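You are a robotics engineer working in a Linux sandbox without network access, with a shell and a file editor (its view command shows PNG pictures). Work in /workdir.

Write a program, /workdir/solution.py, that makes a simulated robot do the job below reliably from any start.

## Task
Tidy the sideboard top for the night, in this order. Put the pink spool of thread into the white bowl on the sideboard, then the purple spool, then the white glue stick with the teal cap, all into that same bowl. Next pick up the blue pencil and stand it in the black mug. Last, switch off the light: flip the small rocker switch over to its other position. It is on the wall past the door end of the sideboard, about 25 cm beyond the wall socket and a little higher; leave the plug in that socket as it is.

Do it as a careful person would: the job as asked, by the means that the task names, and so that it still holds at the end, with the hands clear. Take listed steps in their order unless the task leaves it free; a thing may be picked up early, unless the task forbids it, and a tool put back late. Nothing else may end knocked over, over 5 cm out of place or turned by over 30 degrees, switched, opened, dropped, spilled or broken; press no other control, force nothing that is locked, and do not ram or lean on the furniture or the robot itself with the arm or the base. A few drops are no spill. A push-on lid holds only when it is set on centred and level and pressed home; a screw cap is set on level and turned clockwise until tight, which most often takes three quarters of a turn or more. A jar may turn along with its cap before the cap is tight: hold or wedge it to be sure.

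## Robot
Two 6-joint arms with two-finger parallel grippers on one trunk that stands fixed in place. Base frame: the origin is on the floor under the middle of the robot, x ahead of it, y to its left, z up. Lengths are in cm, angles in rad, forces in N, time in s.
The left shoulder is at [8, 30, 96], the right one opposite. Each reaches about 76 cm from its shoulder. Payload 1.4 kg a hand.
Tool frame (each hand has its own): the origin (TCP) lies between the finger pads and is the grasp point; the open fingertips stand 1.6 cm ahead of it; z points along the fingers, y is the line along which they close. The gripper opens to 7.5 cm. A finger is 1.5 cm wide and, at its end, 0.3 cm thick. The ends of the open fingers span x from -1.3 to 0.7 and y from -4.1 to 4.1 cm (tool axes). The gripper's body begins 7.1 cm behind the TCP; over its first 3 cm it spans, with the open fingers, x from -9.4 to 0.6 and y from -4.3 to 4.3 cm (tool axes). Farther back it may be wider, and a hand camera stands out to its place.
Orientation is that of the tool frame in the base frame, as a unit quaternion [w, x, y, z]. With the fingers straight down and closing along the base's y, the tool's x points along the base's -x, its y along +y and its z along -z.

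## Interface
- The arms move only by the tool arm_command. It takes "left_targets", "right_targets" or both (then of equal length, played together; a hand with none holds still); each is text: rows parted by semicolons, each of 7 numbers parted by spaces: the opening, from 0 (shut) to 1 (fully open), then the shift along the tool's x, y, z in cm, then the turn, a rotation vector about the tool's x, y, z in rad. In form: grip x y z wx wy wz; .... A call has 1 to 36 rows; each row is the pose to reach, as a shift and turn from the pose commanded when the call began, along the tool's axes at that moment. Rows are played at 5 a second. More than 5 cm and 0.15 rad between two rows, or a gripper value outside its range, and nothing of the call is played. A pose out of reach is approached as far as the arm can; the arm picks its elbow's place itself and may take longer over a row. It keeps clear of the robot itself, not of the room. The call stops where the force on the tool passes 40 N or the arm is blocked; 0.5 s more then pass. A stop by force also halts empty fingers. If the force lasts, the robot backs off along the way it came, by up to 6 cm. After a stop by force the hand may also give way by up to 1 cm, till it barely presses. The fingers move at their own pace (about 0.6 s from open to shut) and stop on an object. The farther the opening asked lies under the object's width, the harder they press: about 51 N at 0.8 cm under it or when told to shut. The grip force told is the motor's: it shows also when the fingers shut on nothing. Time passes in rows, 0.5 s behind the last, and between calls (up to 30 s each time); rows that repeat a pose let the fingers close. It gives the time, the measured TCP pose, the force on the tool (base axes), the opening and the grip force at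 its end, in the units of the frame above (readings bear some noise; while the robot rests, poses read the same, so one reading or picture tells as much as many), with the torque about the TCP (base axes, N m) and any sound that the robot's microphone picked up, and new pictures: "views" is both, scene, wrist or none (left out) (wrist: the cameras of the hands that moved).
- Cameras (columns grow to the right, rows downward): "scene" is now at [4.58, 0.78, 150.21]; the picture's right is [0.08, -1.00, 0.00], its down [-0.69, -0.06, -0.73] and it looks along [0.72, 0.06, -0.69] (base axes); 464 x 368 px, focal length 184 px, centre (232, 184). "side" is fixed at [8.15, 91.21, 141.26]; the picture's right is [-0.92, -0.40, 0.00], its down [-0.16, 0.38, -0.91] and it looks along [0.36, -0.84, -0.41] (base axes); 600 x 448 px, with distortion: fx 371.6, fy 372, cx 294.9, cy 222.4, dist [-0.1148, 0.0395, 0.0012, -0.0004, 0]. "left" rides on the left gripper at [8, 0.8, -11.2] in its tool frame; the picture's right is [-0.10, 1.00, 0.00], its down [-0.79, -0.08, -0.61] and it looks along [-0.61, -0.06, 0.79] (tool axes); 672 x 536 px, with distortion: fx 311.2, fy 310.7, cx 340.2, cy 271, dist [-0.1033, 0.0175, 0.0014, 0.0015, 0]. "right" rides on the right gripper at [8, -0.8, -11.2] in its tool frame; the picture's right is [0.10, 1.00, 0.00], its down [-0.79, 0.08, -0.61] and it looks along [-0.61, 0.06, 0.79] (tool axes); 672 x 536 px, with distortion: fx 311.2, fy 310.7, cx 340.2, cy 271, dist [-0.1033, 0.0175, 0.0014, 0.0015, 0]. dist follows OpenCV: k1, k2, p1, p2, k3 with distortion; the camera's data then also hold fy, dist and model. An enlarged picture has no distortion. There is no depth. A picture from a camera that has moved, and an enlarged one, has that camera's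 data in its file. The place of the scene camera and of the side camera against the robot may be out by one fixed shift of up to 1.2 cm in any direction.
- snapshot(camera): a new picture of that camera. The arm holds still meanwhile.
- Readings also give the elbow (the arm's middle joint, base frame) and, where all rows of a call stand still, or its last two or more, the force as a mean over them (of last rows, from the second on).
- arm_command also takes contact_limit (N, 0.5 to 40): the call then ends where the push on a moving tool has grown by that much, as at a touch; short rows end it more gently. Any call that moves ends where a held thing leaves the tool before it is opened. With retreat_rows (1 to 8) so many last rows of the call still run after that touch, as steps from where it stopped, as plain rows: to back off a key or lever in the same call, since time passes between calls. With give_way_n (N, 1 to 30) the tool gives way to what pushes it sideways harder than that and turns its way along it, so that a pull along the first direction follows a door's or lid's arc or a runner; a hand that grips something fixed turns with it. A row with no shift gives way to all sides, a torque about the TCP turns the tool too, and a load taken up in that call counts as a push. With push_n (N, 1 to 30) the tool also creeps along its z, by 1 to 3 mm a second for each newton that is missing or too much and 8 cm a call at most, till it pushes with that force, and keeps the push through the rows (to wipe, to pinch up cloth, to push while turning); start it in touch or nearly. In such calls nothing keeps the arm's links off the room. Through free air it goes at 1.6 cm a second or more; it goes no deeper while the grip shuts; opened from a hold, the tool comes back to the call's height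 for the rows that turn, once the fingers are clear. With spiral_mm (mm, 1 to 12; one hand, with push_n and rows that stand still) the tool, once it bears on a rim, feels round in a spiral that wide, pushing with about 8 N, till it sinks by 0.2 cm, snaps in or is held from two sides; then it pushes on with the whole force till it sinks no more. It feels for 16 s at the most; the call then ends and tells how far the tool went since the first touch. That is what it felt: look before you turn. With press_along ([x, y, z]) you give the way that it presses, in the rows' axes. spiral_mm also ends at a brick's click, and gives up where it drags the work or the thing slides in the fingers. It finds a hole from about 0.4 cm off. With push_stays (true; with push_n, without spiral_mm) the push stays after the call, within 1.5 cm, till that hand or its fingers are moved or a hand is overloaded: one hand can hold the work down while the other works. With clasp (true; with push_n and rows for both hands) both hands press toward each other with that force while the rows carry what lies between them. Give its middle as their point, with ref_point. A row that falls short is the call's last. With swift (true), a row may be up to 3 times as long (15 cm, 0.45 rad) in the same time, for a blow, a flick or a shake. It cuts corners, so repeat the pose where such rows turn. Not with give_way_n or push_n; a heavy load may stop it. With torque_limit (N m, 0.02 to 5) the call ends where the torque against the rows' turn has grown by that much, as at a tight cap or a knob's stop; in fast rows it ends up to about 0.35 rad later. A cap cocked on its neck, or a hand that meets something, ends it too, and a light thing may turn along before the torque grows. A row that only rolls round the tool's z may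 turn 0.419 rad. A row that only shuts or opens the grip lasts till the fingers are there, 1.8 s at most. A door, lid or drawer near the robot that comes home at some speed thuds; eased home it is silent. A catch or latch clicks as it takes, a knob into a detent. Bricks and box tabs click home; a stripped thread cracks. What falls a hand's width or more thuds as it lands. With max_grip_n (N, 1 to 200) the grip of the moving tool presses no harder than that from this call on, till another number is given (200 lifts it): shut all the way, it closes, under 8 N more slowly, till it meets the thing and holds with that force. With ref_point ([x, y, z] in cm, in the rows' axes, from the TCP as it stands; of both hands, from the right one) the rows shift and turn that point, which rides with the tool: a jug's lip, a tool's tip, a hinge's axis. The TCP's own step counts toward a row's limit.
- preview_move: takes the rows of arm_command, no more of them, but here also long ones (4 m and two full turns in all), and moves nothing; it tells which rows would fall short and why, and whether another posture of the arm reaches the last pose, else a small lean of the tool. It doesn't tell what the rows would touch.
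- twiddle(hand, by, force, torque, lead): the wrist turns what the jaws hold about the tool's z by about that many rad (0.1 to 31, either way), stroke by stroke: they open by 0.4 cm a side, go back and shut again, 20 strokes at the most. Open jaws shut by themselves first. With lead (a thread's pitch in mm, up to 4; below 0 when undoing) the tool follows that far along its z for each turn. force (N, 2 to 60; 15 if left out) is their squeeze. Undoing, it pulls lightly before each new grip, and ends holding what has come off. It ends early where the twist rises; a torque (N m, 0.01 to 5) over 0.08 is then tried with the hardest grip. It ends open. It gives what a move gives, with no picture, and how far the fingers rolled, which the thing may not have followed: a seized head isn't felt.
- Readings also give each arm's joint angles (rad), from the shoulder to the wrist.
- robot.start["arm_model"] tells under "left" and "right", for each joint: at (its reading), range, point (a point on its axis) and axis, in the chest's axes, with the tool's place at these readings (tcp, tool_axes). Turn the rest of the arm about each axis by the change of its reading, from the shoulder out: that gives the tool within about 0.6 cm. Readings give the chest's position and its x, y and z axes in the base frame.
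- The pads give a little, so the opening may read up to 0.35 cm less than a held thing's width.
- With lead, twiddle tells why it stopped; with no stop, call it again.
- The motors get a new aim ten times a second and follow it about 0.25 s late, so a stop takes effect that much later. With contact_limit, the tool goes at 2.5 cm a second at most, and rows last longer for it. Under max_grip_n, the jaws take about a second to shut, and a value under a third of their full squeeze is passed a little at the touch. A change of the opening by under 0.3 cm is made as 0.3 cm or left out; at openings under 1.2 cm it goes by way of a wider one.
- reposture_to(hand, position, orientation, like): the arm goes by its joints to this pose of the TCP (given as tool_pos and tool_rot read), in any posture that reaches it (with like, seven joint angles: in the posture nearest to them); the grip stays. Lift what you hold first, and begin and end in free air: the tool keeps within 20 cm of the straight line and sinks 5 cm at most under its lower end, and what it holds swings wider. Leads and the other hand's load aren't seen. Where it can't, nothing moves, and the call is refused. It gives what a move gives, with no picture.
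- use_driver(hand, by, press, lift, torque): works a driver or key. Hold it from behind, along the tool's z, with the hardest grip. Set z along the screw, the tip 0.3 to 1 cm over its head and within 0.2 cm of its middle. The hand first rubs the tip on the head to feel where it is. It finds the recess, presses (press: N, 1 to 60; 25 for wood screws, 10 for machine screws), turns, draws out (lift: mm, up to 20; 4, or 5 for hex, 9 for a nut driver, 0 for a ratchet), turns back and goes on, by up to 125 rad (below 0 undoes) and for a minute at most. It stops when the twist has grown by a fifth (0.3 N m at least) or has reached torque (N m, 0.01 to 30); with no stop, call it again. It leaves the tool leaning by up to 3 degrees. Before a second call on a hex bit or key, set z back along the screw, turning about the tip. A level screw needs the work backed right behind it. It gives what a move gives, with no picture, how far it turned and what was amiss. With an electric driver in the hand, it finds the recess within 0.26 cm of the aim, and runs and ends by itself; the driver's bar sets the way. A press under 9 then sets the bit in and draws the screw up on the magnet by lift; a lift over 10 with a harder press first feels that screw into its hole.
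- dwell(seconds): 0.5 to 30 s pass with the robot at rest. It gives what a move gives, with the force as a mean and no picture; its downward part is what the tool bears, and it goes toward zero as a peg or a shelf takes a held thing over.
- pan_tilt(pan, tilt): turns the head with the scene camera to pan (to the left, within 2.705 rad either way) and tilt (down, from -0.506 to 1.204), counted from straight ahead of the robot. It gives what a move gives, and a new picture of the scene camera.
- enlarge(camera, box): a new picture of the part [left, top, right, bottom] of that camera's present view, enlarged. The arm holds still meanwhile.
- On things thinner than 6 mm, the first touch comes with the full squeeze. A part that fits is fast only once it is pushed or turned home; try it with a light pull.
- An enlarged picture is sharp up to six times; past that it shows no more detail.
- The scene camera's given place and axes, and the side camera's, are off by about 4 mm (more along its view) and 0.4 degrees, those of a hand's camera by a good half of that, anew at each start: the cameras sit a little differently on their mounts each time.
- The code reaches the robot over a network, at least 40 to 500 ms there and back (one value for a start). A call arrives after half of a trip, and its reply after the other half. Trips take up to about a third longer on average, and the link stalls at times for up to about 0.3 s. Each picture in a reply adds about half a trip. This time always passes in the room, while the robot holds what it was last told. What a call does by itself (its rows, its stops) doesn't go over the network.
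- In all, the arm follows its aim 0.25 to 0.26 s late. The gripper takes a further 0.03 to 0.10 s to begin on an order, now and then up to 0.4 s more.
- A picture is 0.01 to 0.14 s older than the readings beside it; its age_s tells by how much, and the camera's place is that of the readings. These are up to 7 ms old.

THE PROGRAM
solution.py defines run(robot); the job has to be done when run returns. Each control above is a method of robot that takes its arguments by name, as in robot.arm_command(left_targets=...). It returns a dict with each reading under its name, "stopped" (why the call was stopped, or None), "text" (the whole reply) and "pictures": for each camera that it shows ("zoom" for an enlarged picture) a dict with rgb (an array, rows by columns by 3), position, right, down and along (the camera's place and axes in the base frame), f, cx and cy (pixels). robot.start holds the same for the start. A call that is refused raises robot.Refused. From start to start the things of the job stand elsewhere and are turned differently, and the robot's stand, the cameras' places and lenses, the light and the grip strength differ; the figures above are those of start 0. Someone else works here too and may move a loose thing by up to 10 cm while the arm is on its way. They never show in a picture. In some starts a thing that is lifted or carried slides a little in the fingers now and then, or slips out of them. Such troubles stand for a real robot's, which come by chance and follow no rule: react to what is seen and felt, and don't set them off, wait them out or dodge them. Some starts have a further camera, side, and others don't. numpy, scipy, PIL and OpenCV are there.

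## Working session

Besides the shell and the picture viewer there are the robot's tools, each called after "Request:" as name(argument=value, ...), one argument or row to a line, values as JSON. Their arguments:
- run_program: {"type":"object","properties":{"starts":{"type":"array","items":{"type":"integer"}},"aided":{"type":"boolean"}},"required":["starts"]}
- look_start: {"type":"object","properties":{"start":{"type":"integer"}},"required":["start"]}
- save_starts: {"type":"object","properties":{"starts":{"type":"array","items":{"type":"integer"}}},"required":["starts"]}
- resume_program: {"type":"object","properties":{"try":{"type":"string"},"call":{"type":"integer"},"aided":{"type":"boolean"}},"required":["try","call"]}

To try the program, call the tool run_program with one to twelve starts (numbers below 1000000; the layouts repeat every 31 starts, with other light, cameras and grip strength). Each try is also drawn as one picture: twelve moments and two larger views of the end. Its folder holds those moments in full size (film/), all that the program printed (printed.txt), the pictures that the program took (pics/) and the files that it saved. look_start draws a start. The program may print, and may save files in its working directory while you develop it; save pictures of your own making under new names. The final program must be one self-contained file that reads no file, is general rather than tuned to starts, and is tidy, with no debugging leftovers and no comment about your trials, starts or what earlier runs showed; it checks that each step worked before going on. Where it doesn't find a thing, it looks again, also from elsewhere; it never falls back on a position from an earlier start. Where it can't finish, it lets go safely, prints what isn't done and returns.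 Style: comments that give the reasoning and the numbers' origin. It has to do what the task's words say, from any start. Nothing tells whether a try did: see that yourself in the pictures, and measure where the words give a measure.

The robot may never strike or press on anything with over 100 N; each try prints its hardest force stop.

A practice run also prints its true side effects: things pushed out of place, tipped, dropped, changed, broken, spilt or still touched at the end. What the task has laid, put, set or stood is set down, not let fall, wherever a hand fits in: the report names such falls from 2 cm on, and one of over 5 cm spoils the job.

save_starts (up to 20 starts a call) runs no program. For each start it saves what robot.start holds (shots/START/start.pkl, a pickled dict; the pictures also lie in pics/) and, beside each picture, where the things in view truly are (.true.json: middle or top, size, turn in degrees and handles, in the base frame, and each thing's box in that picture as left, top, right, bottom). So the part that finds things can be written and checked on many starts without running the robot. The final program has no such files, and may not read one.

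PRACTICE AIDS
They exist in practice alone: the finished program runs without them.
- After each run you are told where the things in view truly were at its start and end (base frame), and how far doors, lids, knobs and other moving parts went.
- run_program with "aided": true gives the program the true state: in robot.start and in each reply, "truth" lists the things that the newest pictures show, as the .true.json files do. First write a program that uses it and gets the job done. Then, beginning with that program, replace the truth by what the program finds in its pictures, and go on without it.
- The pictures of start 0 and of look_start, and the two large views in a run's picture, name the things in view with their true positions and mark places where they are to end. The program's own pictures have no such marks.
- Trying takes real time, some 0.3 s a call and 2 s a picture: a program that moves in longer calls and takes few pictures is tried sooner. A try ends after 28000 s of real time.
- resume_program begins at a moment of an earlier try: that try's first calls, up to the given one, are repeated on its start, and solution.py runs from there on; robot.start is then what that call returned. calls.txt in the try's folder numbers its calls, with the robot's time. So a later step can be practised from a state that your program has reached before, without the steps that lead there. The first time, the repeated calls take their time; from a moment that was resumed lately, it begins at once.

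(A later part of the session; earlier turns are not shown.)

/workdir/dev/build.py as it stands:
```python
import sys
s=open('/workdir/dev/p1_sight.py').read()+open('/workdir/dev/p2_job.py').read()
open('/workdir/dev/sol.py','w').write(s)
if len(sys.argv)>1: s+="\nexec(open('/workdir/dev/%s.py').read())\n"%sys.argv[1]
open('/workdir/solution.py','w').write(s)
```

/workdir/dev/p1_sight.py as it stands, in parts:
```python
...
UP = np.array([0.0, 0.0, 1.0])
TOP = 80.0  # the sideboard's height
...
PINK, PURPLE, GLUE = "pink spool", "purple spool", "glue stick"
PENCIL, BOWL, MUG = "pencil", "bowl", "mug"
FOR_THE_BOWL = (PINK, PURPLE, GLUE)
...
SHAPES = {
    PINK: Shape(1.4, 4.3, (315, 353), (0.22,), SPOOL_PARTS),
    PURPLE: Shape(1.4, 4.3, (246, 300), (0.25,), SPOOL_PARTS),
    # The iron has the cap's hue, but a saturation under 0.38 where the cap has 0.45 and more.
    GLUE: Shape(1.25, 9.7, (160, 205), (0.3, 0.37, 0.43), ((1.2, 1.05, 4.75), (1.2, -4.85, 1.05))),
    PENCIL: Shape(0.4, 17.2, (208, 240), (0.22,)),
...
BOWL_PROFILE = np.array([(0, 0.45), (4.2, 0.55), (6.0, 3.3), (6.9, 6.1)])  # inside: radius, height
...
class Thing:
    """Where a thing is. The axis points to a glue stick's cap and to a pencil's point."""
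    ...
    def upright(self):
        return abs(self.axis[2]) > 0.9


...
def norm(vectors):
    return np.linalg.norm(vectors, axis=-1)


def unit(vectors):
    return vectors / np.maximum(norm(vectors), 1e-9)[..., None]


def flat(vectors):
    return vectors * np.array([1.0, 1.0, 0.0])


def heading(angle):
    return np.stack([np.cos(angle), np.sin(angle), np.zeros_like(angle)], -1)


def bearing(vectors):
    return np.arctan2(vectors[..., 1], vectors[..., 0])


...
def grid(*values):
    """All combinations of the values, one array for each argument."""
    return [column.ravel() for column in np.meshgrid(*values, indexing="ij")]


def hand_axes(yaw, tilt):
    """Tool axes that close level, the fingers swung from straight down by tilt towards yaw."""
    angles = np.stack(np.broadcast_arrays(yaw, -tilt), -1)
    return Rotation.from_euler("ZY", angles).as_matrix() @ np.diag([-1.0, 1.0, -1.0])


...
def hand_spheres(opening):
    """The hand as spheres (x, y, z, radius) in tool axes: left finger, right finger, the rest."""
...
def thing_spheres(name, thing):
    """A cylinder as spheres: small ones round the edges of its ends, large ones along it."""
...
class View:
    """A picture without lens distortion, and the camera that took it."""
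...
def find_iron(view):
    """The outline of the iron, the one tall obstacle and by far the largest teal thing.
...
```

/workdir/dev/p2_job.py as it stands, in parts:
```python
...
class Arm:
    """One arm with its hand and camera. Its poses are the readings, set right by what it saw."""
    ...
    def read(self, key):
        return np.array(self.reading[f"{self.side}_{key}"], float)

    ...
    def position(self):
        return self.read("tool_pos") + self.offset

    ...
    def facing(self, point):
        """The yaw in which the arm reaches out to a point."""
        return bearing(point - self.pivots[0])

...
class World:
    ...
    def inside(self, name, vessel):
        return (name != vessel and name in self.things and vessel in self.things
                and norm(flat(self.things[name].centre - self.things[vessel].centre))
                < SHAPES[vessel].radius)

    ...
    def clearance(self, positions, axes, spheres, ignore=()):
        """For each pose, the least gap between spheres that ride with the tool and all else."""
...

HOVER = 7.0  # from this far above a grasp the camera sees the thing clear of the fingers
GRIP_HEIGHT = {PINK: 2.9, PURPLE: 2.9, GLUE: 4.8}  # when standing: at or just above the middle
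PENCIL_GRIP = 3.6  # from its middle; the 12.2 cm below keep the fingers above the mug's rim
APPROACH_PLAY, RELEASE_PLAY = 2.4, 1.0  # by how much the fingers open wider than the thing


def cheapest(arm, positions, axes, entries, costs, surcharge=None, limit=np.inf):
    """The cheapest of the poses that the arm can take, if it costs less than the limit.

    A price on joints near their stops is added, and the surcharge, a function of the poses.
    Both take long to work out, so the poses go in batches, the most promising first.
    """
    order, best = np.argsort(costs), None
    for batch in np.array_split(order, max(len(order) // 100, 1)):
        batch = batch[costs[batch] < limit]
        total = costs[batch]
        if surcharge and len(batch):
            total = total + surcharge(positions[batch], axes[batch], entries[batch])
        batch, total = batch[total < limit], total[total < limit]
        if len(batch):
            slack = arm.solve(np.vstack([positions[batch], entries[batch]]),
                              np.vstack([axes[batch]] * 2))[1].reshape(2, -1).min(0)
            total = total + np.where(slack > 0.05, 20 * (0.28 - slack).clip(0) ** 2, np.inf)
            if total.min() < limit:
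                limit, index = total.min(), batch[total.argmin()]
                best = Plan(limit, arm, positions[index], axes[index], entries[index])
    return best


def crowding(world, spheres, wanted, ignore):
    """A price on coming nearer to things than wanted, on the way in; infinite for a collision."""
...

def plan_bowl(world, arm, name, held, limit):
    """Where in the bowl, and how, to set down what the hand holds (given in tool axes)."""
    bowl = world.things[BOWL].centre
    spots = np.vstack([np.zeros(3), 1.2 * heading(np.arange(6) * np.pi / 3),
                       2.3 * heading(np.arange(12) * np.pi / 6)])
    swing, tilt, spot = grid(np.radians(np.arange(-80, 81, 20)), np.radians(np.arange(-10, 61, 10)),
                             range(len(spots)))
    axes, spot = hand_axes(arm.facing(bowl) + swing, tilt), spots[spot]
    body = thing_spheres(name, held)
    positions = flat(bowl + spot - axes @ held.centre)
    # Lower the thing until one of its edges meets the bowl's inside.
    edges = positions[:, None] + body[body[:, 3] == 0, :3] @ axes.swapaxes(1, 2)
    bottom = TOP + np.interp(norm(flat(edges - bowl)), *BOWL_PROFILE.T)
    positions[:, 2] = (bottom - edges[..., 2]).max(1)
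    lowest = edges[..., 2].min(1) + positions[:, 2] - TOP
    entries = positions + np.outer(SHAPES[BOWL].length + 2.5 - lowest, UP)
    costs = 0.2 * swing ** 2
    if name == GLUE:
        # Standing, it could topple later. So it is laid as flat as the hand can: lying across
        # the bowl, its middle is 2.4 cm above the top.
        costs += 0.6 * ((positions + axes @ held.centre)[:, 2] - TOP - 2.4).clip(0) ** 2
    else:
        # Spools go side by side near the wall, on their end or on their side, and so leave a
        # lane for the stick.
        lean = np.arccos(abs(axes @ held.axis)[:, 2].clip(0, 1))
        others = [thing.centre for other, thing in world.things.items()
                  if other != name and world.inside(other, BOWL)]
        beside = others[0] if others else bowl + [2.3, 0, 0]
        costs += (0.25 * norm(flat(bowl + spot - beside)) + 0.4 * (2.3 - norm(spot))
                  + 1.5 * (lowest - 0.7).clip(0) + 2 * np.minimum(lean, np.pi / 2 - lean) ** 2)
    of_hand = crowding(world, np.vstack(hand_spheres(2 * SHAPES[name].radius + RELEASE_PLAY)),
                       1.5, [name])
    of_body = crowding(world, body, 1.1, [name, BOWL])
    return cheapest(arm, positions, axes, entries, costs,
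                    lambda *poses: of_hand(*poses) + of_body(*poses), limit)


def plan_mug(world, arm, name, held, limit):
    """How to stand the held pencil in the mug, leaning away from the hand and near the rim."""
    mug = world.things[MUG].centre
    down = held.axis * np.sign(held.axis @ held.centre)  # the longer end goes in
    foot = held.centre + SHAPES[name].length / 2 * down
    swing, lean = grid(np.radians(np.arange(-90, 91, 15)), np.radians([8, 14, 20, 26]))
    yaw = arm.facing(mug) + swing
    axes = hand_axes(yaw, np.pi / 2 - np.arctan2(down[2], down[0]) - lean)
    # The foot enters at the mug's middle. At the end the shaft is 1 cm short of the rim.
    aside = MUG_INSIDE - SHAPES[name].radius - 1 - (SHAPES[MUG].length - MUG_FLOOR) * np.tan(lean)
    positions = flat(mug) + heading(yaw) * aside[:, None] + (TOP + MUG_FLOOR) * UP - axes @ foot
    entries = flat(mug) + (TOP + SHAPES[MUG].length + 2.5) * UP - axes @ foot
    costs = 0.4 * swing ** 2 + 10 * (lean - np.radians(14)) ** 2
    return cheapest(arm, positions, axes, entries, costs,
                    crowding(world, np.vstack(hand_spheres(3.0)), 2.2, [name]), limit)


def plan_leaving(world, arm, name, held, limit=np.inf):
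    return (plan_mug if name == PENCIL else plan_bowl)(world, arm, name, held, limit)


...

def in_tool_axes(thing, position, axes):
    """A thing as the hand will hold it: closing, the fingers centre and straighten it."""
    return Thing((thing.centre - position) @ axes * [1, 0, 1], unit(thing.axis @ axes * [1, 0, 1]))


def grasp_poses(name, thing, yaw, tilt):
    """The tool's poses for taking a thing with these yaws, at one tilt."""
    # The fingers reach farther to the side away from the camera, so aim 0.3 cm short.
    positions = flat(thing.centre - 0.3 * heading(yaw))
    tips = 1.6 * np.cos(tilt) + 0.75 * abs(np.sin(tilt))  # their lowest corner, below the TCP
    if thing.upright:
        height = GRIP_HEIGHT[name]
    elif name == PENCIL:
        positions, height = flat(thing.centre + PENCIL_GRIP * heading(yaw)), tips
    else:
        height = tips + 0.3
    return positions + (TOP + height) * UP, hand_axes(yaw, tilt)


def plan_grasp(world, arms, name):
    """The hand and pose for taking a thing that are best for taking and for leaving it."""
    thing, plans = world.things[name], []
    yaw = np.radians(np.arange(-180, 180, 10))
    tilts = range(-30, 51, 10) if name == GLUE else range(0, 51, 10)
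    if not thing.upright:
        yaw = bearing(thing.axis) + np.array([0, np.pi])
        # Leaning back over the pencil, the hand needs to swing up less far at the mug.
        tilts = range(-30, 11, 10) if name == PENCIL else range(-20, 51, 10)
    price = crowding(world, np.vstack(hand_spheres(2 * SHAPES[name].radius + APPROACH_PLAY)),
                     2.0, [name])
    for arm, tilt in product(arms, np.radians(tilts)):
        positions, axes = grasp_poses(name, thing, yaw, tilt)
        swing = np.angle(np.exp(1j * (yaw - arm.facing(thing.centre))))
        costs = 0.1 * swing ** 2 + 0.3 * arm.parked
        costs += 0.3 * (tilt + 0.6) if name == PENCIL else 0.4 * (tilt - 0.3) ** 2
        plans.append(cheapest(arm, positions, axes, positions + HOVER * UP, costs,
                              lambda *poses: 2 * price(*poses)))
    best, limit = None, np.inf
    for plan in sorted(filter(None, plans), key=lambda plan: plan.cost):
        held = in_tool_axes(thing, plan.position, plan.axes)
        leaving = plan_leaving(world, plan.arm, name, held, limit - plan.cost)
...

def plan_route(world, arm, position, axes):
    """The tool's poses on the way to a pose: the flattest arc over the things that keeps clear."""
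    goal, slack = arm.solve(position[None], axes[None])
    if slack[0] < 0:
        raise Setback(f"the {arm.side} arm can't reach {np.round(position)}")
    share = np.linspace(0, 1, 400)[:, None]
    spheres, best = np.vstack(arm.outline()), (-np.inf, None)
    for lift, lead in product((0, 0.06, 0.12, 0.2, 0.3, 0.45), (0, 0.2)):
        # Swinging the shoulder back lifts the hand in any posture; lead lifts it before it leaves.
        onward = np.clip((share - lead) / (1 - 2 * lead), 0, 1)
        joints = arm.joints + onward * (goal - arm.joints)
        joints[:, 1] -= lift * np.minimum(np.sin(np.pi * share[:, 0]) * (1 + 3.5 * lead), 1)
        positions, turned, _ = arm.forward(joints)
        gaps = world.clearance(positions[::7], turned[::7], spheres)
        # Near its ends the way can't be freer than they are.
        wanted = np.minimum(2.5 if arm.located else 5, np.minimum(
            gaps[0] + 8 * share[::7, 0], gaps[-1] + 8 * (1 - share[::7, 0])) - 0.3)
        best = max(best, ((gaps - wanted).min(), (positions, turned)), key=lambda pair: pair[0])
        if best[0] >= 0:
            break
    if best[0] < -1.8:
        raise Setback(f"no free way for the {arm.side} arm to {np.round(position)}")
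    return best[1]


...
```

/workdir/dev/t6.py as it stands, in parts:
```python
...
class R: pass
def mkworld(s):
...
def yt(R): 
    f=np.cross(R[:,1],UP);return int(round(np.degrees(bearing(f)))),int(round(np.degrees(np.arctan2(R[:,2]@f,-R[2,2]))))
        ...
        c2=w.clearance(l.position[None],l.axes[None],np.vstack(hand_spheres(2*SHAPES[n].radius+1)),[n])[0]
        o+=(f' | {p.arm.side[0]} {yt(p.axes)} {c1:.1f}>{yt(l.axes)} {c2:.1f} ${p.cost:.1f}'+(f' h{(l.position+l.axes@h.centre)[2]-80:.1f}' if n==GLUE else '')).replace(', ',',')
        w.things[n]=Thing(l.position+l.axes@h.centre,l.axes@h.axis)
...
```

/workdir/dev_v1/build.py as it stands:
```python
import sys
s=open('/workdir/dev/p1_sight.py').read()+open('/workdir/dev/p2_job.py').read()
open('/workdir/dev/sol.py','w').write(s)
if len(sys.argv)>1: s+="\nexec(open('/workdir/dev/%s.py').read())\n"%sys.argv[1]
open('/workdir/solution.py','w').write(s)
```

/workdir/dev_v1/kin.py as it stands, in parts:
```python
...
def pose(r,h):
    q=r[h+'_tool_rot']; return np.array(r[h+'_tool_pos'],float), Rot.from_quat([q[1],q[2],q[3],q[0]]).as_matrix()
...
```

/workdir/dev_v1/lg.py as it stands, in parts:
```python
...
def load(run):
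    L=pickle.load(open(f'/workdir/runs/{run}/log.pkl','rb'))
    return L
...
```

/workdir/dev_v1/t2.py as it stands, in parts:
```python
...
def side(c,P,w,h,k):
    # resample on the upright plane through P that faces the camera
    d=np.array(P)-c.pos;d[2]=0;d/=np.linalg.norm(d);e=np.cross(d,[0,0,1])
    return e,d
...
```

View /workdir/layouts.png

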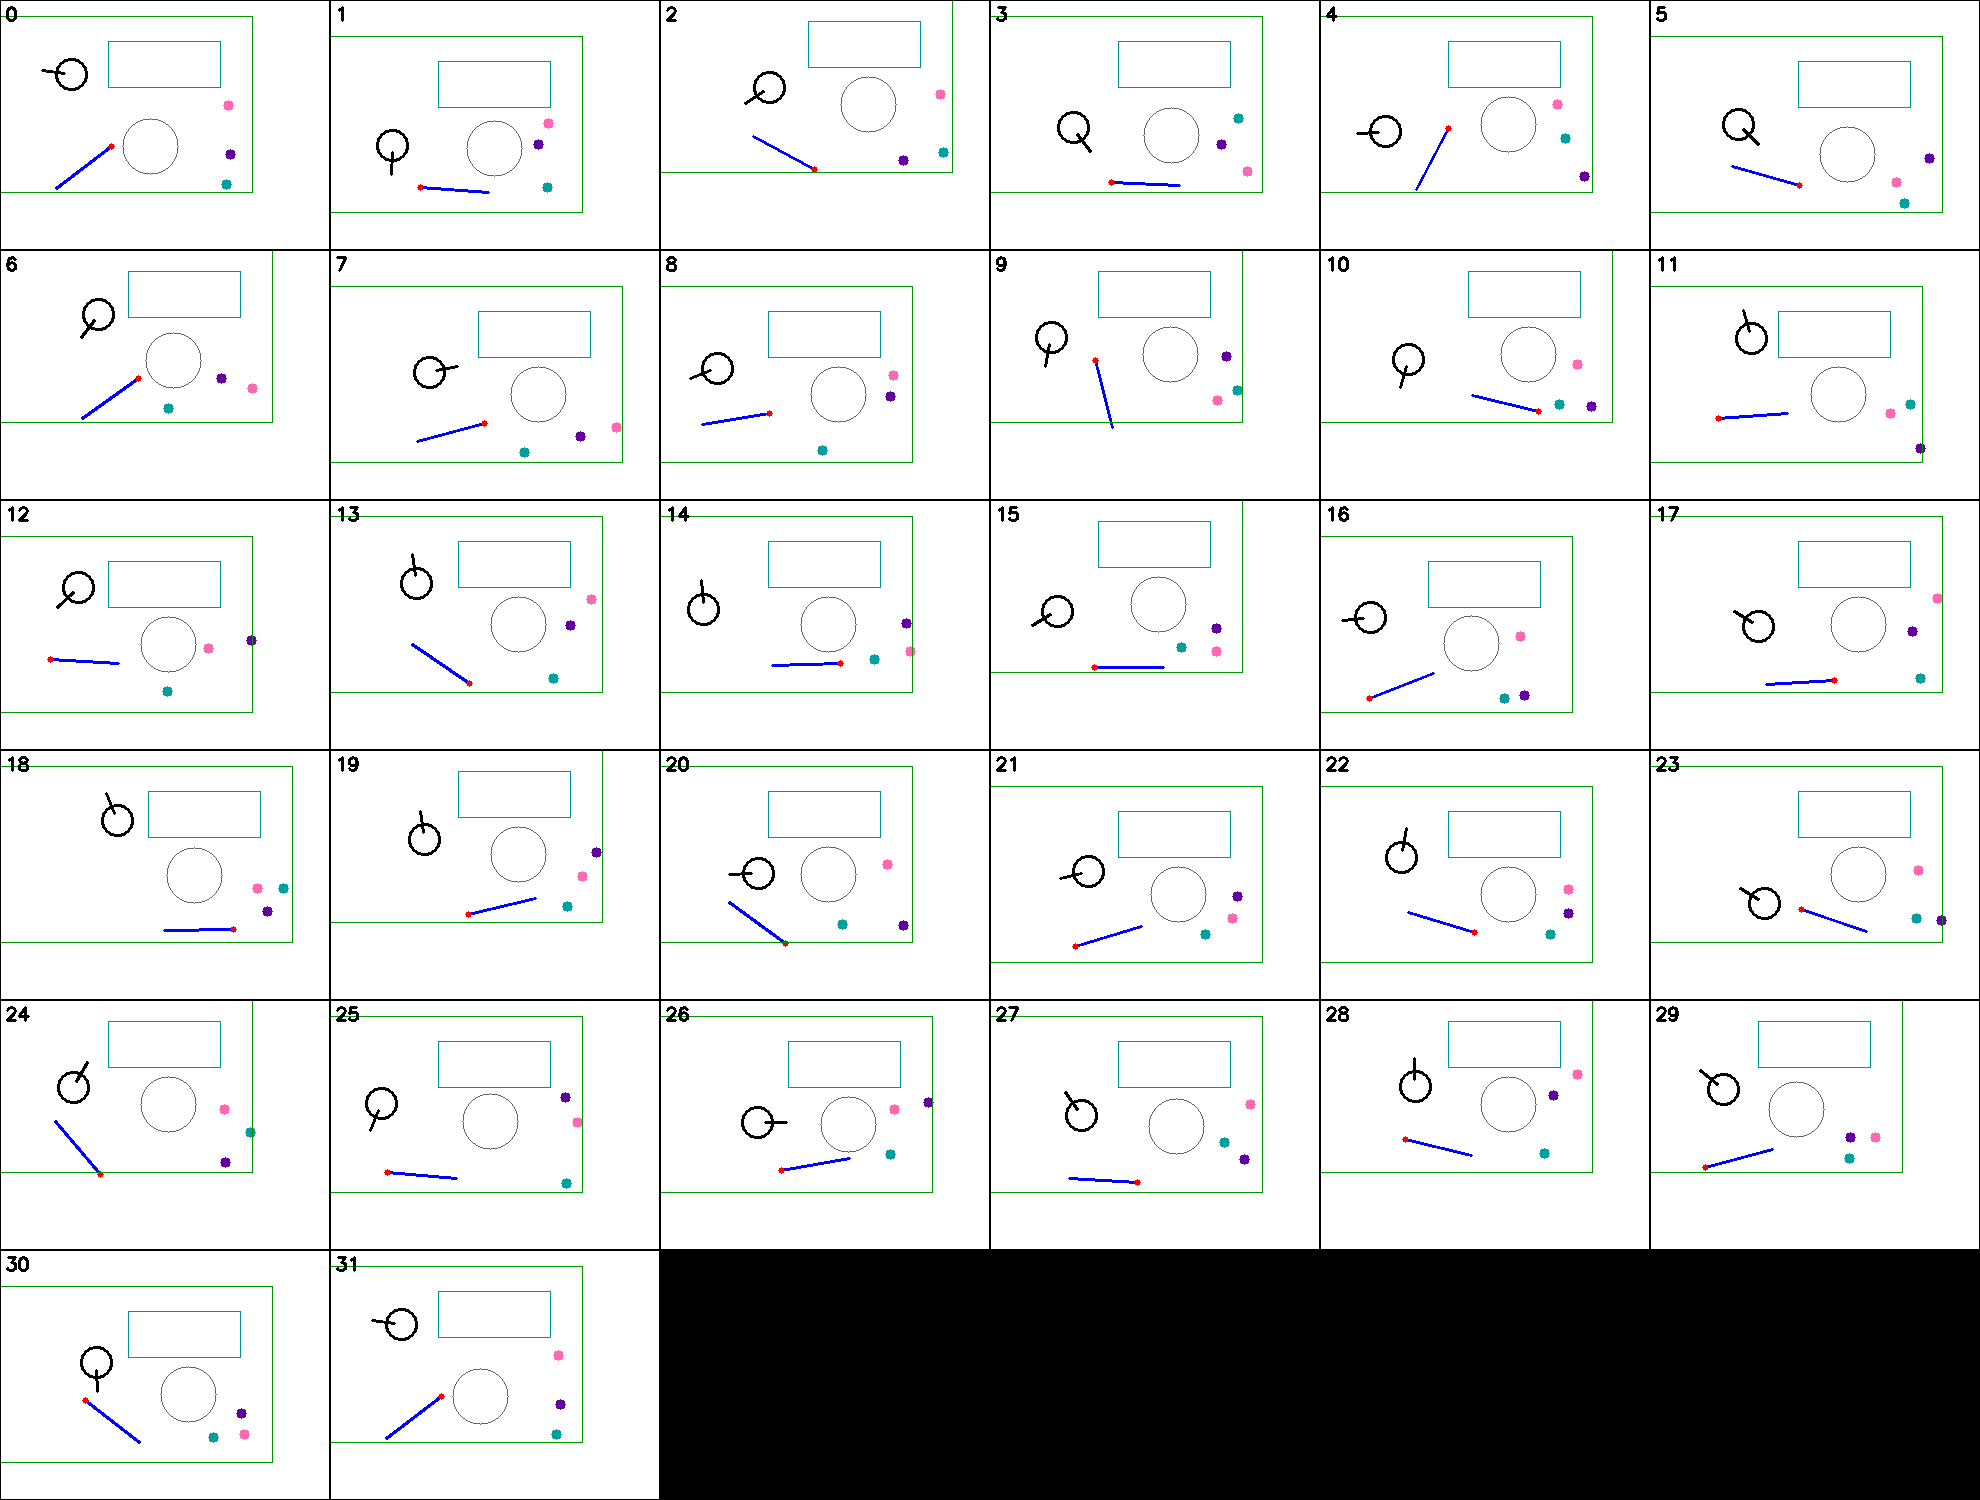

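```bash
cd /workdir; python3 - <<'EOF'
import re
p='dev/p2_job.py'; s=open(p).read()
a=s.index('HOVER = 7.0'); b=s.index('def cheapest')
s=s[:a]+'''HOVER = 7.0  # from this far above a grasp the camera sees the thing clear of the fingers
# Above the middle, so that a thing hangs straight; on the glue stick also above the spools.
GRIP_HEIGHT = {PINK: 2.9, PURPLE: 2.9, GLUE: 6.2}
PENCIL_GRIPS = (3.6, 5.0)  # from its middle; 12.2 cm or more below keep the fingers off the mug
APPROACH_PLAY, RELEASE_PLAY = 2.4, 1.0  # by how much the fingers open wider than the thing


'''+s[b:]
a=s.index('def plan_bowl'); b=s.index('def plan_mug')
s=s[:a]+'''def plan_bowl(world, arm, name, held, limit):
    """Where in the bowl, and how, to set down what the hand holds (given in tool axes)."""
    bowl = world.things[BOWL].centre
    spots = np.vstack([np.zeros(3), 1.2 * heading(np.arange(6) * np.pi / 3),
                       2.3 * heading(np.arange(12) * np.pi / 6)])
    # In steps of 10 degrees from the tilt at which the thing stands upright.
    tilts = np.arctan2(held.axis[0], -held.axis[2]) % np.radians(10) + np.radians(range(-10, 60, 10))
    swing, tilt, spot = grid(np.radians(np.arange(-80, 81, 20)), tilts, range(len(spots)))
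    axes, spot = hand_axes(arm.facing(bowl) + swing, tilt), spots[spot]
    body = thing_spheres(name, held)
    positions = flat(bowl + spot - axes @ held.centre)
    # Lower the thing until one of its edges meets the bowl's inside.
    edges = positions[:, None] + body[body[:, 3] == 0, :3] @ axes.swapaxes(1, 2)
    bottom = TOP + np.interp(norm(flat(edges - bowl)), *BOWL_PROFILE.T)
    positions[:, 2] = (bottom - edges[..., 2]).max(1)
    lowest = edges[..., 2].min(1) + positions[:, 2] - TOP
    entries = positions + np.outer(SHAPES[BOWL].length + 2.5 - lowest, UP)
    # It should rest on the floor, on its end or on its side, so that it has nowhere to fall.
    lean = np.arccos(abs(axes @ held.axis)[:, 2].clip(0, 1))
    costs = 0.2 * swing ** 2 + 1.5 * (lowest - 0.7).clip(0) + 4 * np.minimum(lean, np.pi / 2 - lean)
    if name != GLUE:
        # The spools go side by side at the far wall, which leaves the most room for what follows.
        others = [thing.centre for other, thing in world.things.items()
                  if other != name and world.inside(other, BOWL)]
        beside = others[0] if others else bowl + [2.3, 0, 0]
        costs += 0.25 * norm(flat(bowl + spot - beside)) + 0.4 * (2.3 - norm(spot))
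    of_hand = crowding(world, np.vstack(hand_spheres(width(name, held) + RELEASE_PLAY)),
                       1.5, [name])
    of_body = crowding(world, body, 1.6, [name, BOWL])
    return cheapest(arm, positions, axes, entries, costs,
                    lambda *poses: of_hand(*poses) + of_body(*poses), limit)


'''+s[b:]
a=s.index('def in_tool_axes'); b=s.index('def plan_route')
s=s[:a]+'''def in_tool_axes(thing, position, axes):
    """A thing as the hand will hold it: closing, the fingers centre and straighten it."""
    axis = thing.axis @ axes
    axis = unit(axis * ([0, 1, 0] if abs(axis[1]) > 0.7 else [1, 0, 1]))
    centre = (thing.centre - position) @ axes
    return Thing(centre * [1, 0, 1], axis)


def width(name, held):
    """How far apart a held thing keeps the fingers."""
    return SHAPES[name].length if abs(held.axis[1]) > 0.7 else 2 * SHAPES[name].radius


def grasp_families(name, thing):
    """The ways to take a thing. Each gives poses that hold it alike, and a price on each pose."""
    if thing.upright:
        yaw = np.radians(np.arange(-180, 180, 10))
        for tilt in np.radians(range(0, 51, 10)):
            # The fingers reach farther to the side away from the camera, so aim 0.3 cm short.
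            places = flat(thing.centre - 0.3 * heading(yaw)) + (TOP + GRIP_HEIGHT[name]) * UP
            yield places, yaw, tilt, 0.4 * (tilt - 0.3) ** 2
        return
    # The closing fingers turn a light thing into line, so in a tight spot they may come askew.
    along, askew = grid(bearing(thing.axis) + np.array([0, np.pi]), np.radians(range(-20, 21, 10)))
    tilts = np.radians(range(-20, 21, 10) if name == PENCIL else range(-20, 51, 10))
    for tilt in tilts:
        tips = 1.6 * np.cos(tilt) + 0.75 * abs(np.sin(tilt))  # their lowest corner, below the TCP
        if name == PENCIL:
            for grip in PENCIL_GRIPS:
                places = flat(thing.centre + grip * heading(along)) + (TOP + tips) * UP
                yield places, along + askew, tilt, 5 * askew ** 2 + 0.3 * (tilt + 0.6)
            continue
        # A spool that has rolled up to something is taken by its two ends.
        for yaw in [along + askew] + [along + askew + np.pi / 2] * (name != GLUE):
            places = flat(thing.centre - 0.3 * heading(yaw)) + (TOP + tips + 0.3) * UP
            yield places, yaw, tilt, 5 * askew ** 2 + 0.4 * (tilt - 0.3) ** 2


def plan_grasp(world, arms, name):
    """The hand and pose for taking a thing that are best for taking and for leaving it."""
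    thing, plans = world.things[name], []
    for arm, (positions, yaw, tilt, costs) in product(arms, grasp_families(name, thing)):
        axes = hand_axes(yaw, tilt)
        opening = width(name, in_tool_axes(thing, positions[0], axes[0])) + APPROACH_PLAY
        price = crowding(world, np.vstack(hand_spheres(opening)), 2.0, [name])
        swing = np.angle(np.exp(1j * (yaw - arm.facing(thing.centre))))
        plans.append(cheapest(arm, positions, axes, positions + HOVER * UP,
                              costs + 0.1 * swing ** 2 + 0.3 * arm.parked,
                              lambda *poses: 2 * price(*poses)))
    best, limit = None, np.inf
    for plan in sorted(filter(None, plans), key=lambda plan: plan.cost):
        held = in_tool_axes(thing, plan.position, plan.axes)
        leaving = plan_leaving(world, plan.arm, name, held, limit - plan.cost)
        if leaving:
            limit = plan.cost + leaving.cost
            best = replace(plan, cost=limit)
    return best


'''+s[b:]
open(p,'w').write(s)
EOF
python3 dev/build.py shim; (python3 dev/t6.py $(seq 0 15) > /tmp/a.txt &  python3 dev/t6.py $(seq 16 30) > /tmp/b.txt; wait); cat /tmp/a.txt /tmp/b.txt
```

```text
 0 | l (-30,50) 1.9>(4,50) 1.1 $0.8 | l (-30,20) 2.2>(4,20) 1.1 $1.7 | l (-50,30) 6.5>(4,30) 1.4 $0.5 h5.4 | l (127,-20) 2.0>(9,56) 3.2 $0.8 2s
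 1 | l (-20,40) 1.6>(-1,40) 1.1 $1.4 | l (-80,20) 2.1>(-1,20) 1.1 $1.8 | l (-50,30) 5.4>(-1,30) 1.5 $0.5 h5.4 | l (96,10) 1.8>(32,86) 2.3 $1.3 2s
 2 | r (30,50) 1.9>(-4,50) 1.1 $0.9 | l (-20,20) 2.5>(-28,20) 1.1 $1.7 | l (-50,40) 6.6>(-28,40) 1.6 $0.5 h5.4 | l (71,-20) 2.0>(-1,56) 3.1 $0.7 2s
 3 | l (-50,50) 1.9>(-5,50) 1.1 $0.8 | r (30,40) 2.0>(26,30) 1.0 $2.8 | l (-40,40) 2.7>(-5,40) 1.5 $0.6 h5.4 | l (88,-20) 2.0>(8,56) 3.2 $0.8 2s
 4 | r (90,50) 1.9>(3,50) 1.1 $1.0 | l (-50,20) 3.2>(-25,20) 1.1 $1.7 | l (-40,30) 4.0>(-25,30) 1.4 $0.5 h5.4 | l (-27,0) 2.0>(14,76) 3.0 $0.5 2s
 5 | l (-130,40) 1.6>(8,40) 1.0 $1.8 | r (30,20) 3.2>(27,20) 1.1 $1.7 | l (-60,10) 6.5>(-32,10) 1.4 $0.5 h5.4 | l (-106,10) 2.0>(7,86) 2.3 $0.9 2s
 6 | l (-30,50) 1.9>(-39,50) 1.0 $1.2 | l (-80,20) 2.0>(-59,20) 1.1 $1.8 | l (-20,30) 3.1>(-19,30) 1.5 $0.5 h5.4 | l (126,-20) 2.0>(2,56) 3.2 $0.9 3s
 7 | r (30,30) 3.2>(3,30) 1.0 $0.9 | l (-50,20) 2.8>(-33,20) 1.1 $1.7 | r (60,20) 4.4>(43,20) 1.5 $0.5 h5.4 | l (-75,0) 2.0>(3,76) 3.0 $0.6 2s
 8 | r (0,40) 2.1>(8,40) 1.0 $1.1 | l (-60,20) 2.2>(35,20) 1.1 $1.9 | l (-30,20) 5.1>(-45,20) 1.5 $0.5 h5.4 | l (99,-20) 2.0>(16,56) 3.2 $0.6 2s
 9 | l (-40,50) 1.9>(-1,50) 1.2 $0.7 | l (-50,30) 1.9>(-1,30) 1.2 $2.1 | l (-40,40) 6.6>(-81,40) 1.5 $2.4 h5.4 | l (-5,10) 2.0>(13,86) 2.2 $1.1 3s
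10 | r (40,50) 1.9>(-4,50) 1.1 $0.9 | l (-60,20) 1.9>(-28,20) 1.1 $1.8 | l (-40,30) 4.5>(-28,30) 1.4 $0.5 h5.4 | l (-104,-10) 2.0>(6,66) 3.3 $0.7 2s
11 | l (-60,30) 1.8>(-8,30) 0.9 $1.3 | l (-60,20) 3.2>(-28,20) 1.1 $1.7 | l (-50,30) 6.5>(-28,30) 1.5 $0.5 h5.4 | l (94,-20) 2.0>(2,56) 3.2 $0.6 2s
12 | r (80,50) 1.9>(30,50) 1.2 $1.1 | l (-40,20) 3.2>(-22,20) 1.0 $1.7 | l (-30,20) 2.0>(-22,20) 1.4 $0.3 h5.4 | l (86,-20) 2.0>(8,56) 3.2 $0.6 1s
13 | l (-10,50) 1.9>(-5,50) 1.1 $0.9 | l (-60,20) 2.2>(-25,20) 1.1 $2.0 | l (-40,20) 5.5>(-45,20) 1.5 $0.5 h5.4 | l (56,-10) 2.0>(6,66) 3.3 $0.5 2s
14 | l (-10,50) 1.9>(1,50) 1.2 $0.8 | l (-10,30) 3.2>(-19,30) 1.2 $2.0 | r (40,50) 5.2>(66,50) 1.4 $2.3 h5.4 | l (91,-20) 2.0>(19,56) 3.2 $0.7 3s
15 | l (-20,50) 1.9>(3,50) 1.1 $0.8 | l (-30,20) 3.2>(3,20) 1.1 $1.7 | l (-30,30) 2.1>(3,30) 1.5 $0.5 h5.4 | l (-90,-20) 2.0>(12,56) 3.2 $0.6 2s
16 | l (50,50) 1.9>(4,50) 1.1 $1.0 | l (-60,0) 2.3>(4,0) 0.8 $2.4 | l (-40,30) 5.6>(4,30) 1.5 $0.5 h5.4 | l (112,-20) 2.0>(18,56) 3.2 $0.7 2s
17 | r (20,50) 1.9>(-1,50) 1.2 $0.8 | r (50,20) 2.2>(39,20) 1.0 $2.0 | l (-50,20) 6.5>(-50,20) 1.5 $0.5 h5.4 | l (-87,-20) 2.0>(0,56) 3.2 $0.5 2s
18 | l (-110,40) 1.7>(-7,40) 1.0 $1.6 | l (-40,30) 2.6>(-7,30) 1.2 $2.0 | r (20,50) 5.2>(82,50) 1.7 $2.4 h5.4 | l (-89,0) 2.0>(-2,76) 3.0 $0.6 3s
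19 | l (-40,30) 1.7>(-3,30) 1.0 $1.2 | l (-50,40) 2.0>(-3,40) 0.9 $2.7 | l (-40,50) 5.2>(-3,50) 1.2 $2.4 h5.4 | l (93,-20) 2.0>(4,56) 3.1 $1.0 4s
20 | l (-20,40) 2.1>(-19,40) 1.2 $1.2 | l (-50,20) 3.2>(1,20) 1.1 $1.5 | r (50,50) 3.6>(66,50) 1.5 $2.3 h5.4 | l (-126,-20) 2.0>(3,56) 3.2 $0.9 3s
21 | l (-30,20) 1.9>(-8,20) 0.8 $1.3 | l (-70,20) 3.0>(-28,20) 1.1 $1.7 | r (50,30) 3.1>(46,30) 1.5 $0.5 h5.4 | l (-73,10) 2.0>(3,86) 2.3 $0.7 2s
22 | l (0,50) 1.9>(-8,50) 1.1 $1.0 | l (-40,20) 1.9>(-28,20) 1.1 $1.7 | l (-50,30) 4.1>(-28,30) 1.5 $0.5 h5.4 | l (73,0) 2.0>(8,76) 2.1 $0.7 2s
23 | r (50,50) 1.9>(-1,50) 1.2 $0.8 | r (80,30) 2.2>(19,30) 1.2 $2.1 | r (30,40) 6.6>(79,40) 1.5 $2.3 h5.4 | l (-109,-20) 2.0>(-3,56) 3.2 $0.6 3s
24 | l (-50,30) 2.0>(3,30) 1.0 $0.8 | l (-40,20) 3.2>(3,20) 1.1 $1.7 | l (-40,30) 6.5>(3,30) 1.5 $0.5 h5.4 | l (-120,-20) 2.0>(10,56) 2.9 $2.2 2s
25 | l (-40,50) 1.9>(3,50) 1.1 $0.8 | l (10,40) 2.0>(3,40) 0.8 $2.8 | l (-50,20) 6.5>(-77,20) 1.4 $2.4 h5.4 | l (85,-20) 2.0>(16,56) 3.2 $0.6 4s
26 | r (70,50) 1.9>(3,50) 1.1 $0.9 | r (20,30) 3.2>(23,30) 1.0 $2.7 | r (40,50) 4.0>(83,50) 1.8 $2.4 h5.4 | l (100,-20) 1.9>(3,56) 3.2 $0.8 3s
27 | r (20,50) 1.9>(4,50) 1.1 $0.9 | l (-120,20) 1.8>(-25,20) 1.1 $2.4 | l (-40,20) 2.1>(-45,20) 1.5 $0.5 h5.4 | l (87,-20) 2.0>(5,56) 3.2 $0.6 2s
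28 | r (30,50) 1.9>(20,50) 1.0 $1.3 | r (80,40) 2.2>(60,40) 0.9 $2.9 | l (-40,20) 4.8>(-43,20) 1.4 $0.8 h5.4 | l (76,-20) 2.0>(4,56) 3.2 $0.6 1s
29 | l (-70,20) 2.1>(8,20) 0.8 $1.3 | l (-10,10) 1.6>(-32,10) 1.0 $2.4 | l (-30,20) 6.5>(-12,20) 1.4 $0.5 h5.4 | l (105,-20) 2.0>(9,56) 3.2 $0.7 1s
30 | r (30,50) 1.9>(6,50) 1.1 $0.9 | l (-20,20) 2.7>(-28,20) 1.1 $1.7 | l (-40,30) 2.3>(-28,30) 1.5 $0.5 h5.4 | l (-128,-20) 2.0>(4,56) 3.2 $0.9 2s
```

```bash
cd /workdir; python3 - <<'EOF'
p='dev/t6.py'; s=open(p).read()
s=s.replace("""+(f' h{(l.position+l.axes@h.centre)[2]-80:.1f}' if n==GLUE else ''))""","""+(f' {((l.position+l.axes@h.centre)-w.things[BOWL].centre)[:2]}' if n!=PENCIL else ''))""")
open(p,'w').write(s)
EOF
python3 dev/t6.py 0 9 14 18 19 25 28
```

```text
 0 | l (-30,50) 1.9>(4,50) 1.1 $0.8 [2.3 0. ] | l (-30,20) 2.2>(4,20) 1.1 $1.7 [-2.3  0. ] | l (-50,30) 6.5>(4,30) 1.4 $0.5 [0.  2.3] | l (127,-20) 2.0>(9,56) 3.2 $0.8 2s
 9 | l (-40,50) 1.9>(-1,50) 1.2 $0.7 [2.3 0. ] | l (-50,30) 1.9>(-1,30) 1.2 $2.1 [-1.2  0. ] | l (-40,40) 6.6>(-81,40) 1.5 $2.4 [ 0.  -2.3] | l (-5,10) 2.0>(13,86) 2.2 $1.1 3s
14 | l (-10,50) 1.9>(1,50) 1.2 $0.8 [2.3 0. ] | l (-10,30) 3.2>(-19,30) 1.2 $2.0 [-1.2  0. ] | r (40,50) 5.2>(66,50) 1.4 $2.3 [0.  2.3] | l (91,-20) 2.0>(19,56) 3.2 $0.7 3s
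18 | l (-110,40) 1.7>(-7,40) 1.0 $1.6 [2.3 0. ] | l (-40,30) 2.6>(-7,30) 1.2 $2.0 [-1.2  0. ] | r (20,50) 5.2>(82,50) 1.7 $2.4 [0.  2.3] | l (-89,0) 2.0>(-2,76) 3.0 $0.6 3s
19 | l (-40,30) 1.7>(-3,30) 1.0 $1.2 [2.3 0. ] | l (-50,40) 2.0>(-3,40) 0.9 $2.7 [-1.2  0. ] | l (-40,50) 5.2>(-3,50) 1.2 $2.4 [ 0.  -2.3] | l (93,-20) 2.0>(4,56) 3.1 $1.0 4s
25 | l (-40,50) 1.9>(3,50) 1.1 $0.8 [2.3 0. ] | l (10,40) 2.0>(3,40) 0.8 $2.8 [-1.2  0. ] | l (-50,20) 6.5>(-77,20) 1.4 $2.4 [0.  2.3] | l (85,-20) 2.0>(16,56) 3.2 $0.6 3s
28 | r (30,50) 1.9>(20,50) 1.0 $1.3 [2.  1.2] | r (80,40) 2.2>(60,40) 0.9 $2.9 [-0.6 -1. ] | l (-40,20) 4.8>(-43,20) 1.4 $0.8 [-1.1  2. ] | l (76,-20) 2.0>(4,56) 3.2 $0.6 1s
```

```bash
cd /workdir; python3 - <<'EOF'
p='dev/p2_job.py'; s=open(p).read()
a=s.index("    if name != GLUE:\n        # The spools go side"); b=s.index("    of_hand = crowding(world, np.vstack(hand_spheres(width")
s=s[:a]+'''    if name != GLUE:
        # Leave a spot for what follows: three things in a ring stand 4 cm apart.
        taken = [thing.centre - bowl for other, thing in world.things.items()
                 if other != name and world.inside(other, BOWL)]
        free = np.min([norm(flat(spots - place)) for place in taken] + [99 + norm(spots)], 0)
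        room = np.minimum(free, norm(spots - spot[:, None])).max(1)
        costs += 3 * (3.9 - room).clip(0) + (0 if taken else FIRST * spot[:, 0])
'''+s[b:]
s=s.replace("HOVER = 7.0","import os; FIRST=float(os.environ.get('FIRST',-0.1))\nHOVER = 7.0")
open(p,'w').write(s)
EOF
python3 dev/build.py shim; (FIRST=-0.3 python3 dev/t6.py 0 3 9 14 18 19 25 28 > /tmp/a.txt &  FIRST=0.3 python3 dev/t6.py 0 3 9 14 18 19 25 28 > /tmp/b.txt; wait); cat /tmp/a.txt /tmp/b.txt | cut -d'|' -f1-4
```

```text
 0 | l (-30,50) 1.9>(4,50) 1.1 $0.1 [2.3 0. ] | l (-30,20) 2.2>(44,20) 0.9 $1.2 [-1.1 -2. ] | l (-50,20) 6.5>(-16,20) 1.5 $0.3 [-1.1  2. ] 
 3 | l (-50,50) 1.9>(-5,50) 1.1 $0.1 [2.3 0. ] | r (30,40) 2.0>(46,30) 0.8 $2.0 [-1.1 -2. ] | l (-40,30) 4.8>(-25,30) 1.5 $0.4 [-1.1  2. ] 
 9 | l (-40,50) 1.9>(-1,50) 1.2 $0.0 [2.3 0. ] | l (-50,30) 1.9>(-61,30) 0.8 $1.4 [-1.1  2. ] | l (-40,30) 6.5>(-21,30) 1.5 $0.3 [-1.1 -2. ] 
14 | l (-10,50) 1.9>(1,50) 1.2 $0.1 [2.3 0. ] | l (-10,30) 3.2>(-59,30) 0.8 $1.4 [-1.1  2. ] | l (-40,30) 4.1>(-19,30) 1.5 $0.3 [-1.1 -2. ] 
18 | l (-110,40) 1.7>(-27,40) 1.0 $0.9 [ 2.  -1.2] | l (-40,30) 2.6>(13,20) 1.1 $1.5 [-2.  -1.1] | r (20,40) 6.6>(42,40) 1.5 $0.4 [0.  2.3] 
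19 | l (-40,30) 1.7>(-3,30) 1.0 $0.5 [2.3 0. ] | l (-50,40) 2.0>(-43,20) 1.2 $2.3 [-1.1  2. ] | l (-40,30) 6.5>(-43,30) 1.5 $0.3 [-1.1 -2. ] 
25 | l (-40,50) 1.9>(3,50) 1.1 $0.1 [2.3 0. ] | l (10,40) 2.0>(-57,30) 1.0 $1.8 [-1.1  2. ] | l (-50,30) 6.5>(-37,30) 1.6 $0.3 [-1.1 -2. ] 
28 | r (30,50) 1.9>(20,50) 1.0 $0.4 [2.  1.2] | r (80,40) 2.2>(60,40) 0.9 $4.1 [-0.6 -1. ] | l (-40,20) 4.8>(-43,20) 1.4 $0.8 [-1.1  2. ] 
 0 | l (-30,30) 2.9>(4,20) 1.3 $0.4 [-2.3  0. ] | l (-30,20) 2.2>(-56,20) 0.9 $1.2 [ 1.1 -2. ] | l (-50,20) 6.5>(-16,20) 1.5 $0.3 [1.1 2. ] 
 3 | l (-50,20) 3.2>(-5,20) 1.1 $-0.1 [-2.3  0. ] | r (30,40) 2.0>(46,40) 0.9 $1.1 [1.1 2. ] | r (30,40) 6.6>(46,40) 1.5 $0.4 [ 1.1 -2. ] 
 9 | l (-60,30) 2.2>(-1,20) 1.3 $0.4 [-2.3  0. ] | l (-50,30) 1.9>(-61,30) 0.9 $1.3 [ 1.1 -2. ] | l (-40,30) 6.5>(-21,30) 1.5 $0.3 [1.1 2. ] 
14 | l (-30,20) 2.0>(1,20) 1.1 $-0.1 [-2.3  0. ] | l (-10,30) 3.2>(-59,30) 1.0 $0.9 [ 1.1 -2. ] | l (-40,20) 4.1>(-19,20) 1.5 $0.3 [1.1 2. ] 
18 | l (-110,40) 1.7>(-27,30) 1.0 $1.7 [-2.   1.2] | l (-40,30) 2.6>(-87,30) 1.0 $1.1 [ 0.  -2.3] | r (20,40) 6.6>(42,40) 2.1 $0.4 [2.  1.2] 
19 | l (-40,30) 1.7>(-3,20) 1.3 $0.8 [-2.3  0. ] | l (-50,50) 1.9>(-43,50) 0.9 $1.2 [ 1.1 -2. ] | l (-40,30) 6.5>(-23,30) 1.6 $0.3 [1.1 2. ] 
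25 | l (-50,30) 1.8>(3,20) 1.3 $0.5 [-2.3  0. ] | l (0,50) 1.9>(43,50) 0.9 $1.4 [1.1 2. ] | l (-50,20) 6.5>(-37,20) 1.6 $0.3 [ 1.1 -2. ] 
28 | r (30,50) 1.9>(60,50) 1.2 $1.1 [1.1 2. ] | r (70,50) 1.9>(0,50) 0.2 $3.9 [ 1.1 -2. ] | l (-40,20) 4.8>(-23,20) 1.5 $0.3 [-2.3  0. ] 
```

```bash
cd /workdir; python3 - <<'EOF'
p='dev/p2_job.py'; s=open(p).read()
s=s.replace("import os; FIRST=float(os.environ.get('FIRST',-0.1))\n","")
a=s.index("        # Leave a spot for what follows"); b=s.index("    of_hand = crowding(world, np.vstack(hand_spheres(width")
s=s[:a]+'''        # Leave a spot for what follows: three things in a ring stand 4 cm apart. The first goes
        # on the near side, so that the tall stick hides neither spool from the head.
        taken = [thing.centre - bowl for other, thing in world.things.items()
                 if other != name and world.inside(other, BOWL)]
        room = np.min([norm(flat(spots - place)) + 0 * spot[:, :1]
                       for place in (*taken, spot[:, None])], 0).max(1)
        costs += 3 * (3.9 - room).clip(0) + (0 if taken else 0.2 * (spot[:, 0] + 2.3))
'''+s[b:]
s=s.replace("{PINK: 2.9, PURPLE: 2.9, GLUE: 6.2}","{PINK: 3.1, PURPLE: 3.1, GLUE: 6.2}")
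open(p,'w').write(s)
EOF
cat > dev/t10.py <<'EOF'
from t6 import *
rng=np.random.default_rng(int(sys.argv[1]))
for it in range(int(sys.argv[2])):
    s=rng.integers(31);r=R();r.start=pickle.load(open(f'shots/{s}/start.pkl','rb'));w=mkworld(s);w.iron=find_iron(View(r.start['pictures']['scene']))
    arms=[Arm(r,h) for h in('left','right')]
    for a in arms:a.parked=a.located=True
    k=rng.integers(3);n=FOR_THE_BOWL[k];B=w.things[BOWL].centre
    for m,o in zip(FOR_THE_BOWL[:k],([-2.3,0,-.4],[1.1,2,-.4])): w.things[m]=Thing(B+o,UP)
    while 1:
        d=rng.uniform(5.5,14);c=flat(B+d*heading(rng.uniform(-np.pi,0.2)))+(TOP+SHAPES[n].radius)*UP
        t=Thing(c,heading(rng.uniform(0,6.28)));sp=thing_spheres(n,t);sp[:,:3]-=c
        g=w.clearance(c[None],np.eye(3)[None],sp,[n])[0]
        if g>0: break
    w.things[n]=t;t0=time.time();p=plan_grasp(w,arms,n)
    o=f'{s:2d} {n[:6]} d{d:.1f} gap{g:.1f} radial{abs(t.axis@unit(flat(c-B))):.1f} '
    if p is None: print(o,'NONE');continue
    h=in_tool_axes(t,p.position,p.axes);l=plan_leaving(w,p.arm,n,h)
    c1=w.clearance(p.position[None],p.axes[None],np.vstack(hand_spheres(width(n,h)+APPROACH_PLAY)),[n])[0]
    c2=w.clearance(l.position[None],l.axes[None],np.vstack(hand_spheres(width(n,h)+1)),[n])[0]
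    print(o,p.arm.side[0],yt(p.axes),f'{c1:.1f} w{width(n,h)}>',yt(l.axes),f'{c2:.1f} ${p.cost:.1f}',l.position+l.axes@h.centre-B,f'axz{(l.axes@h.axis)[2]:.1f} {time.time()-t0:.0f}s')
EOF
python3 dev/build.py shim; (python3 dev/t10.py 1 16 > /tmp/a.txt &  python3 dev/t10.py 2 16 > /tmp/b.txt; wait); cat /tmp/a.txt /tmp/b.txt
```

```text
14 purple d13.6 gap2.0 radial0.7  l (1, 50) 0.9 w2.8> (-39, 50) 0.5 $9.1 [ 1.1 -2.  -0.7] axz-0.0 1s
 7 pink s d10.2 gap2.0 radial0.1  NONE
25 purple d9.4 gap1.8 radial0.5  l (35, 40) 0.9 w4.3> (-57, 50) 0.2 $9.3 [ 1.1 -2.  -1.2] axz-0.0 1s
28 pink s d7.7 gap0.0 radial0.7  NONE
15 purple d10.1 gap1.9 radial1.0  NONE
 9 glue s d12.1 gap2.0 radial0.8  NONE
13 pink s d10.0 gap0.0 radial0.4  r (92, 40) 1.9 w4.3> (63, 50) 0.2 $5.3 [ 1.1  2.  -1.2] axz-0.0 1s
14 purple d12.7 gap2.0 radial0.9  l (24, 50) 0.5 w4.3> (-59, 50) 0.2 $13.6 [ 1.1 -2.  -1.2] axz-0.0 1s
10 glue s d6.8 gap0.4 radial0.0  NONE
23 glue s d7.1 gap0.7 radial0.1  NONE
14 pink s d9.5 gap1.6 radial0.6  l (-107, 10) 0.3 w4.3> (1, 20) 0.1 $16.7 [-2.3  0.  -1.1] axz0.0 0s
25 purple d13.7 gap2.0 radial0.8  l (-6, 40) 2.4 w2.8> (43, 40) 0.5 $3.5 [ 1.1  2.  -0.7] axz-0.0 2s
10 glue s d9.1 gap1.7 radial0.2  NONE
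15 glue s d11.1 gap2.0 radial0.6  l (-103, 0) 1.9 w2.5> (43, 60) 0.7 $5.1 [ 2.  -1.2  2.3] axz0.9 0s
27 pink s d12.6 gap2.0 radial0.3  l (27, 30) 2.4 w4.3> (-5, 20) 0.3 $3.5 [-2.3  0.  -1.1] axz0.0 2s
14 pink s d8.7 gap0.6 radial1.0  NONE
25 pink s d10.3 gap2.0 radial0.6  l (46, 40) 1.2 w4.3> (3, 20) 0.2 $6.9 [-2.3  0.  -1.1] axz0.0 1s
21 glue s d9.1 gap0.3 radial0.7  NONE
26 glue s d8.8 gap0.2 radial0.0  NONE
17 purple d13.4 gap2.0 radial0.9  r (70, 40) 2.4 w2.8> (39, 40) 0.5 $3.4 [ 1.1  2.  -0.7] axz-0.0 1s
21 pink s d9.0 gap1.6 radial0.4  r (104, 40) 0.9 w4.3> (66, 20) 0.2 $9.8 [-1.2 -2.  -1.1] axz-0.0 1s
14 glue s d12.5 gap2.0 radial0.9  r (69, 30) 2.0 w2.5> (26, 50) 0.8 $4.5 [ 1.1 -2.   1.6] axz-0.3 0s
19 purple d9.9 gap1.8 radial1.0  l (36, 30) 0.8 w2.8> (-43, 30) 0.5 $9.1 [ 1.1 -2.  -0.7] axz-0.0 1s
15 pink s d11.5 gap2.0 radial0.6  l (43, 50) 0.9 w4.3> (3, 20) 0.2 $9.6 [-2.3  0.  -1.1] axz0.0 1s
 9 glue s d12.0 gap1.3 radial1.0  r (71, 30) 2.4 w2.5> (21, 50) 0.8 $4.6 [ 1.1 -2.   1.4] axz0.3 0s
30 pink s d7.0 gap0.3 radial0.3  NONE
 2 pink s d12.6 gap2.0 radial0.8  r (62, 40) 1.6 w4.3> (56, 50) 0.2 $5.5 [ 1.1  2.  -1.2] axz0.0 1s
16 purple d10.8 gap2.0 radial0.5  r (87, 30) 1.2 w4.3> (52, 50) 0.1 $7.5 [ 1.1  2.  -1.2] axz0.0 1s
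25 glue s d13.7 gap2.0 radial0.9  l (-112, -20) 2.3 w2.5> (23, 50) 0.9 $2.9 [ 1.1 -2.   2.5] axz0.9 1s
30 purple d12.2 gap2.0 radial0.2  l (-53, 40) 1.1 w2.8> (-48, 40) 0.6 $7.1 [ 1.1 -2.  -0.7] axz-0.0 1s
14 pink s d13.8 gap2.0 radial0.9  l (-55, 20) 1.6 w2.8> (1, 20) 0.6 $3.2 [-2.3  0.  -0.7] axz0.0 0s
 7 pink s d8.8 gap1.3 radial0.5  r (78, 40) 0.5 w4.3> (23, 20) 0.2 $12.9 [-2.  -1.1 -1.1] axz0.0 1s
```

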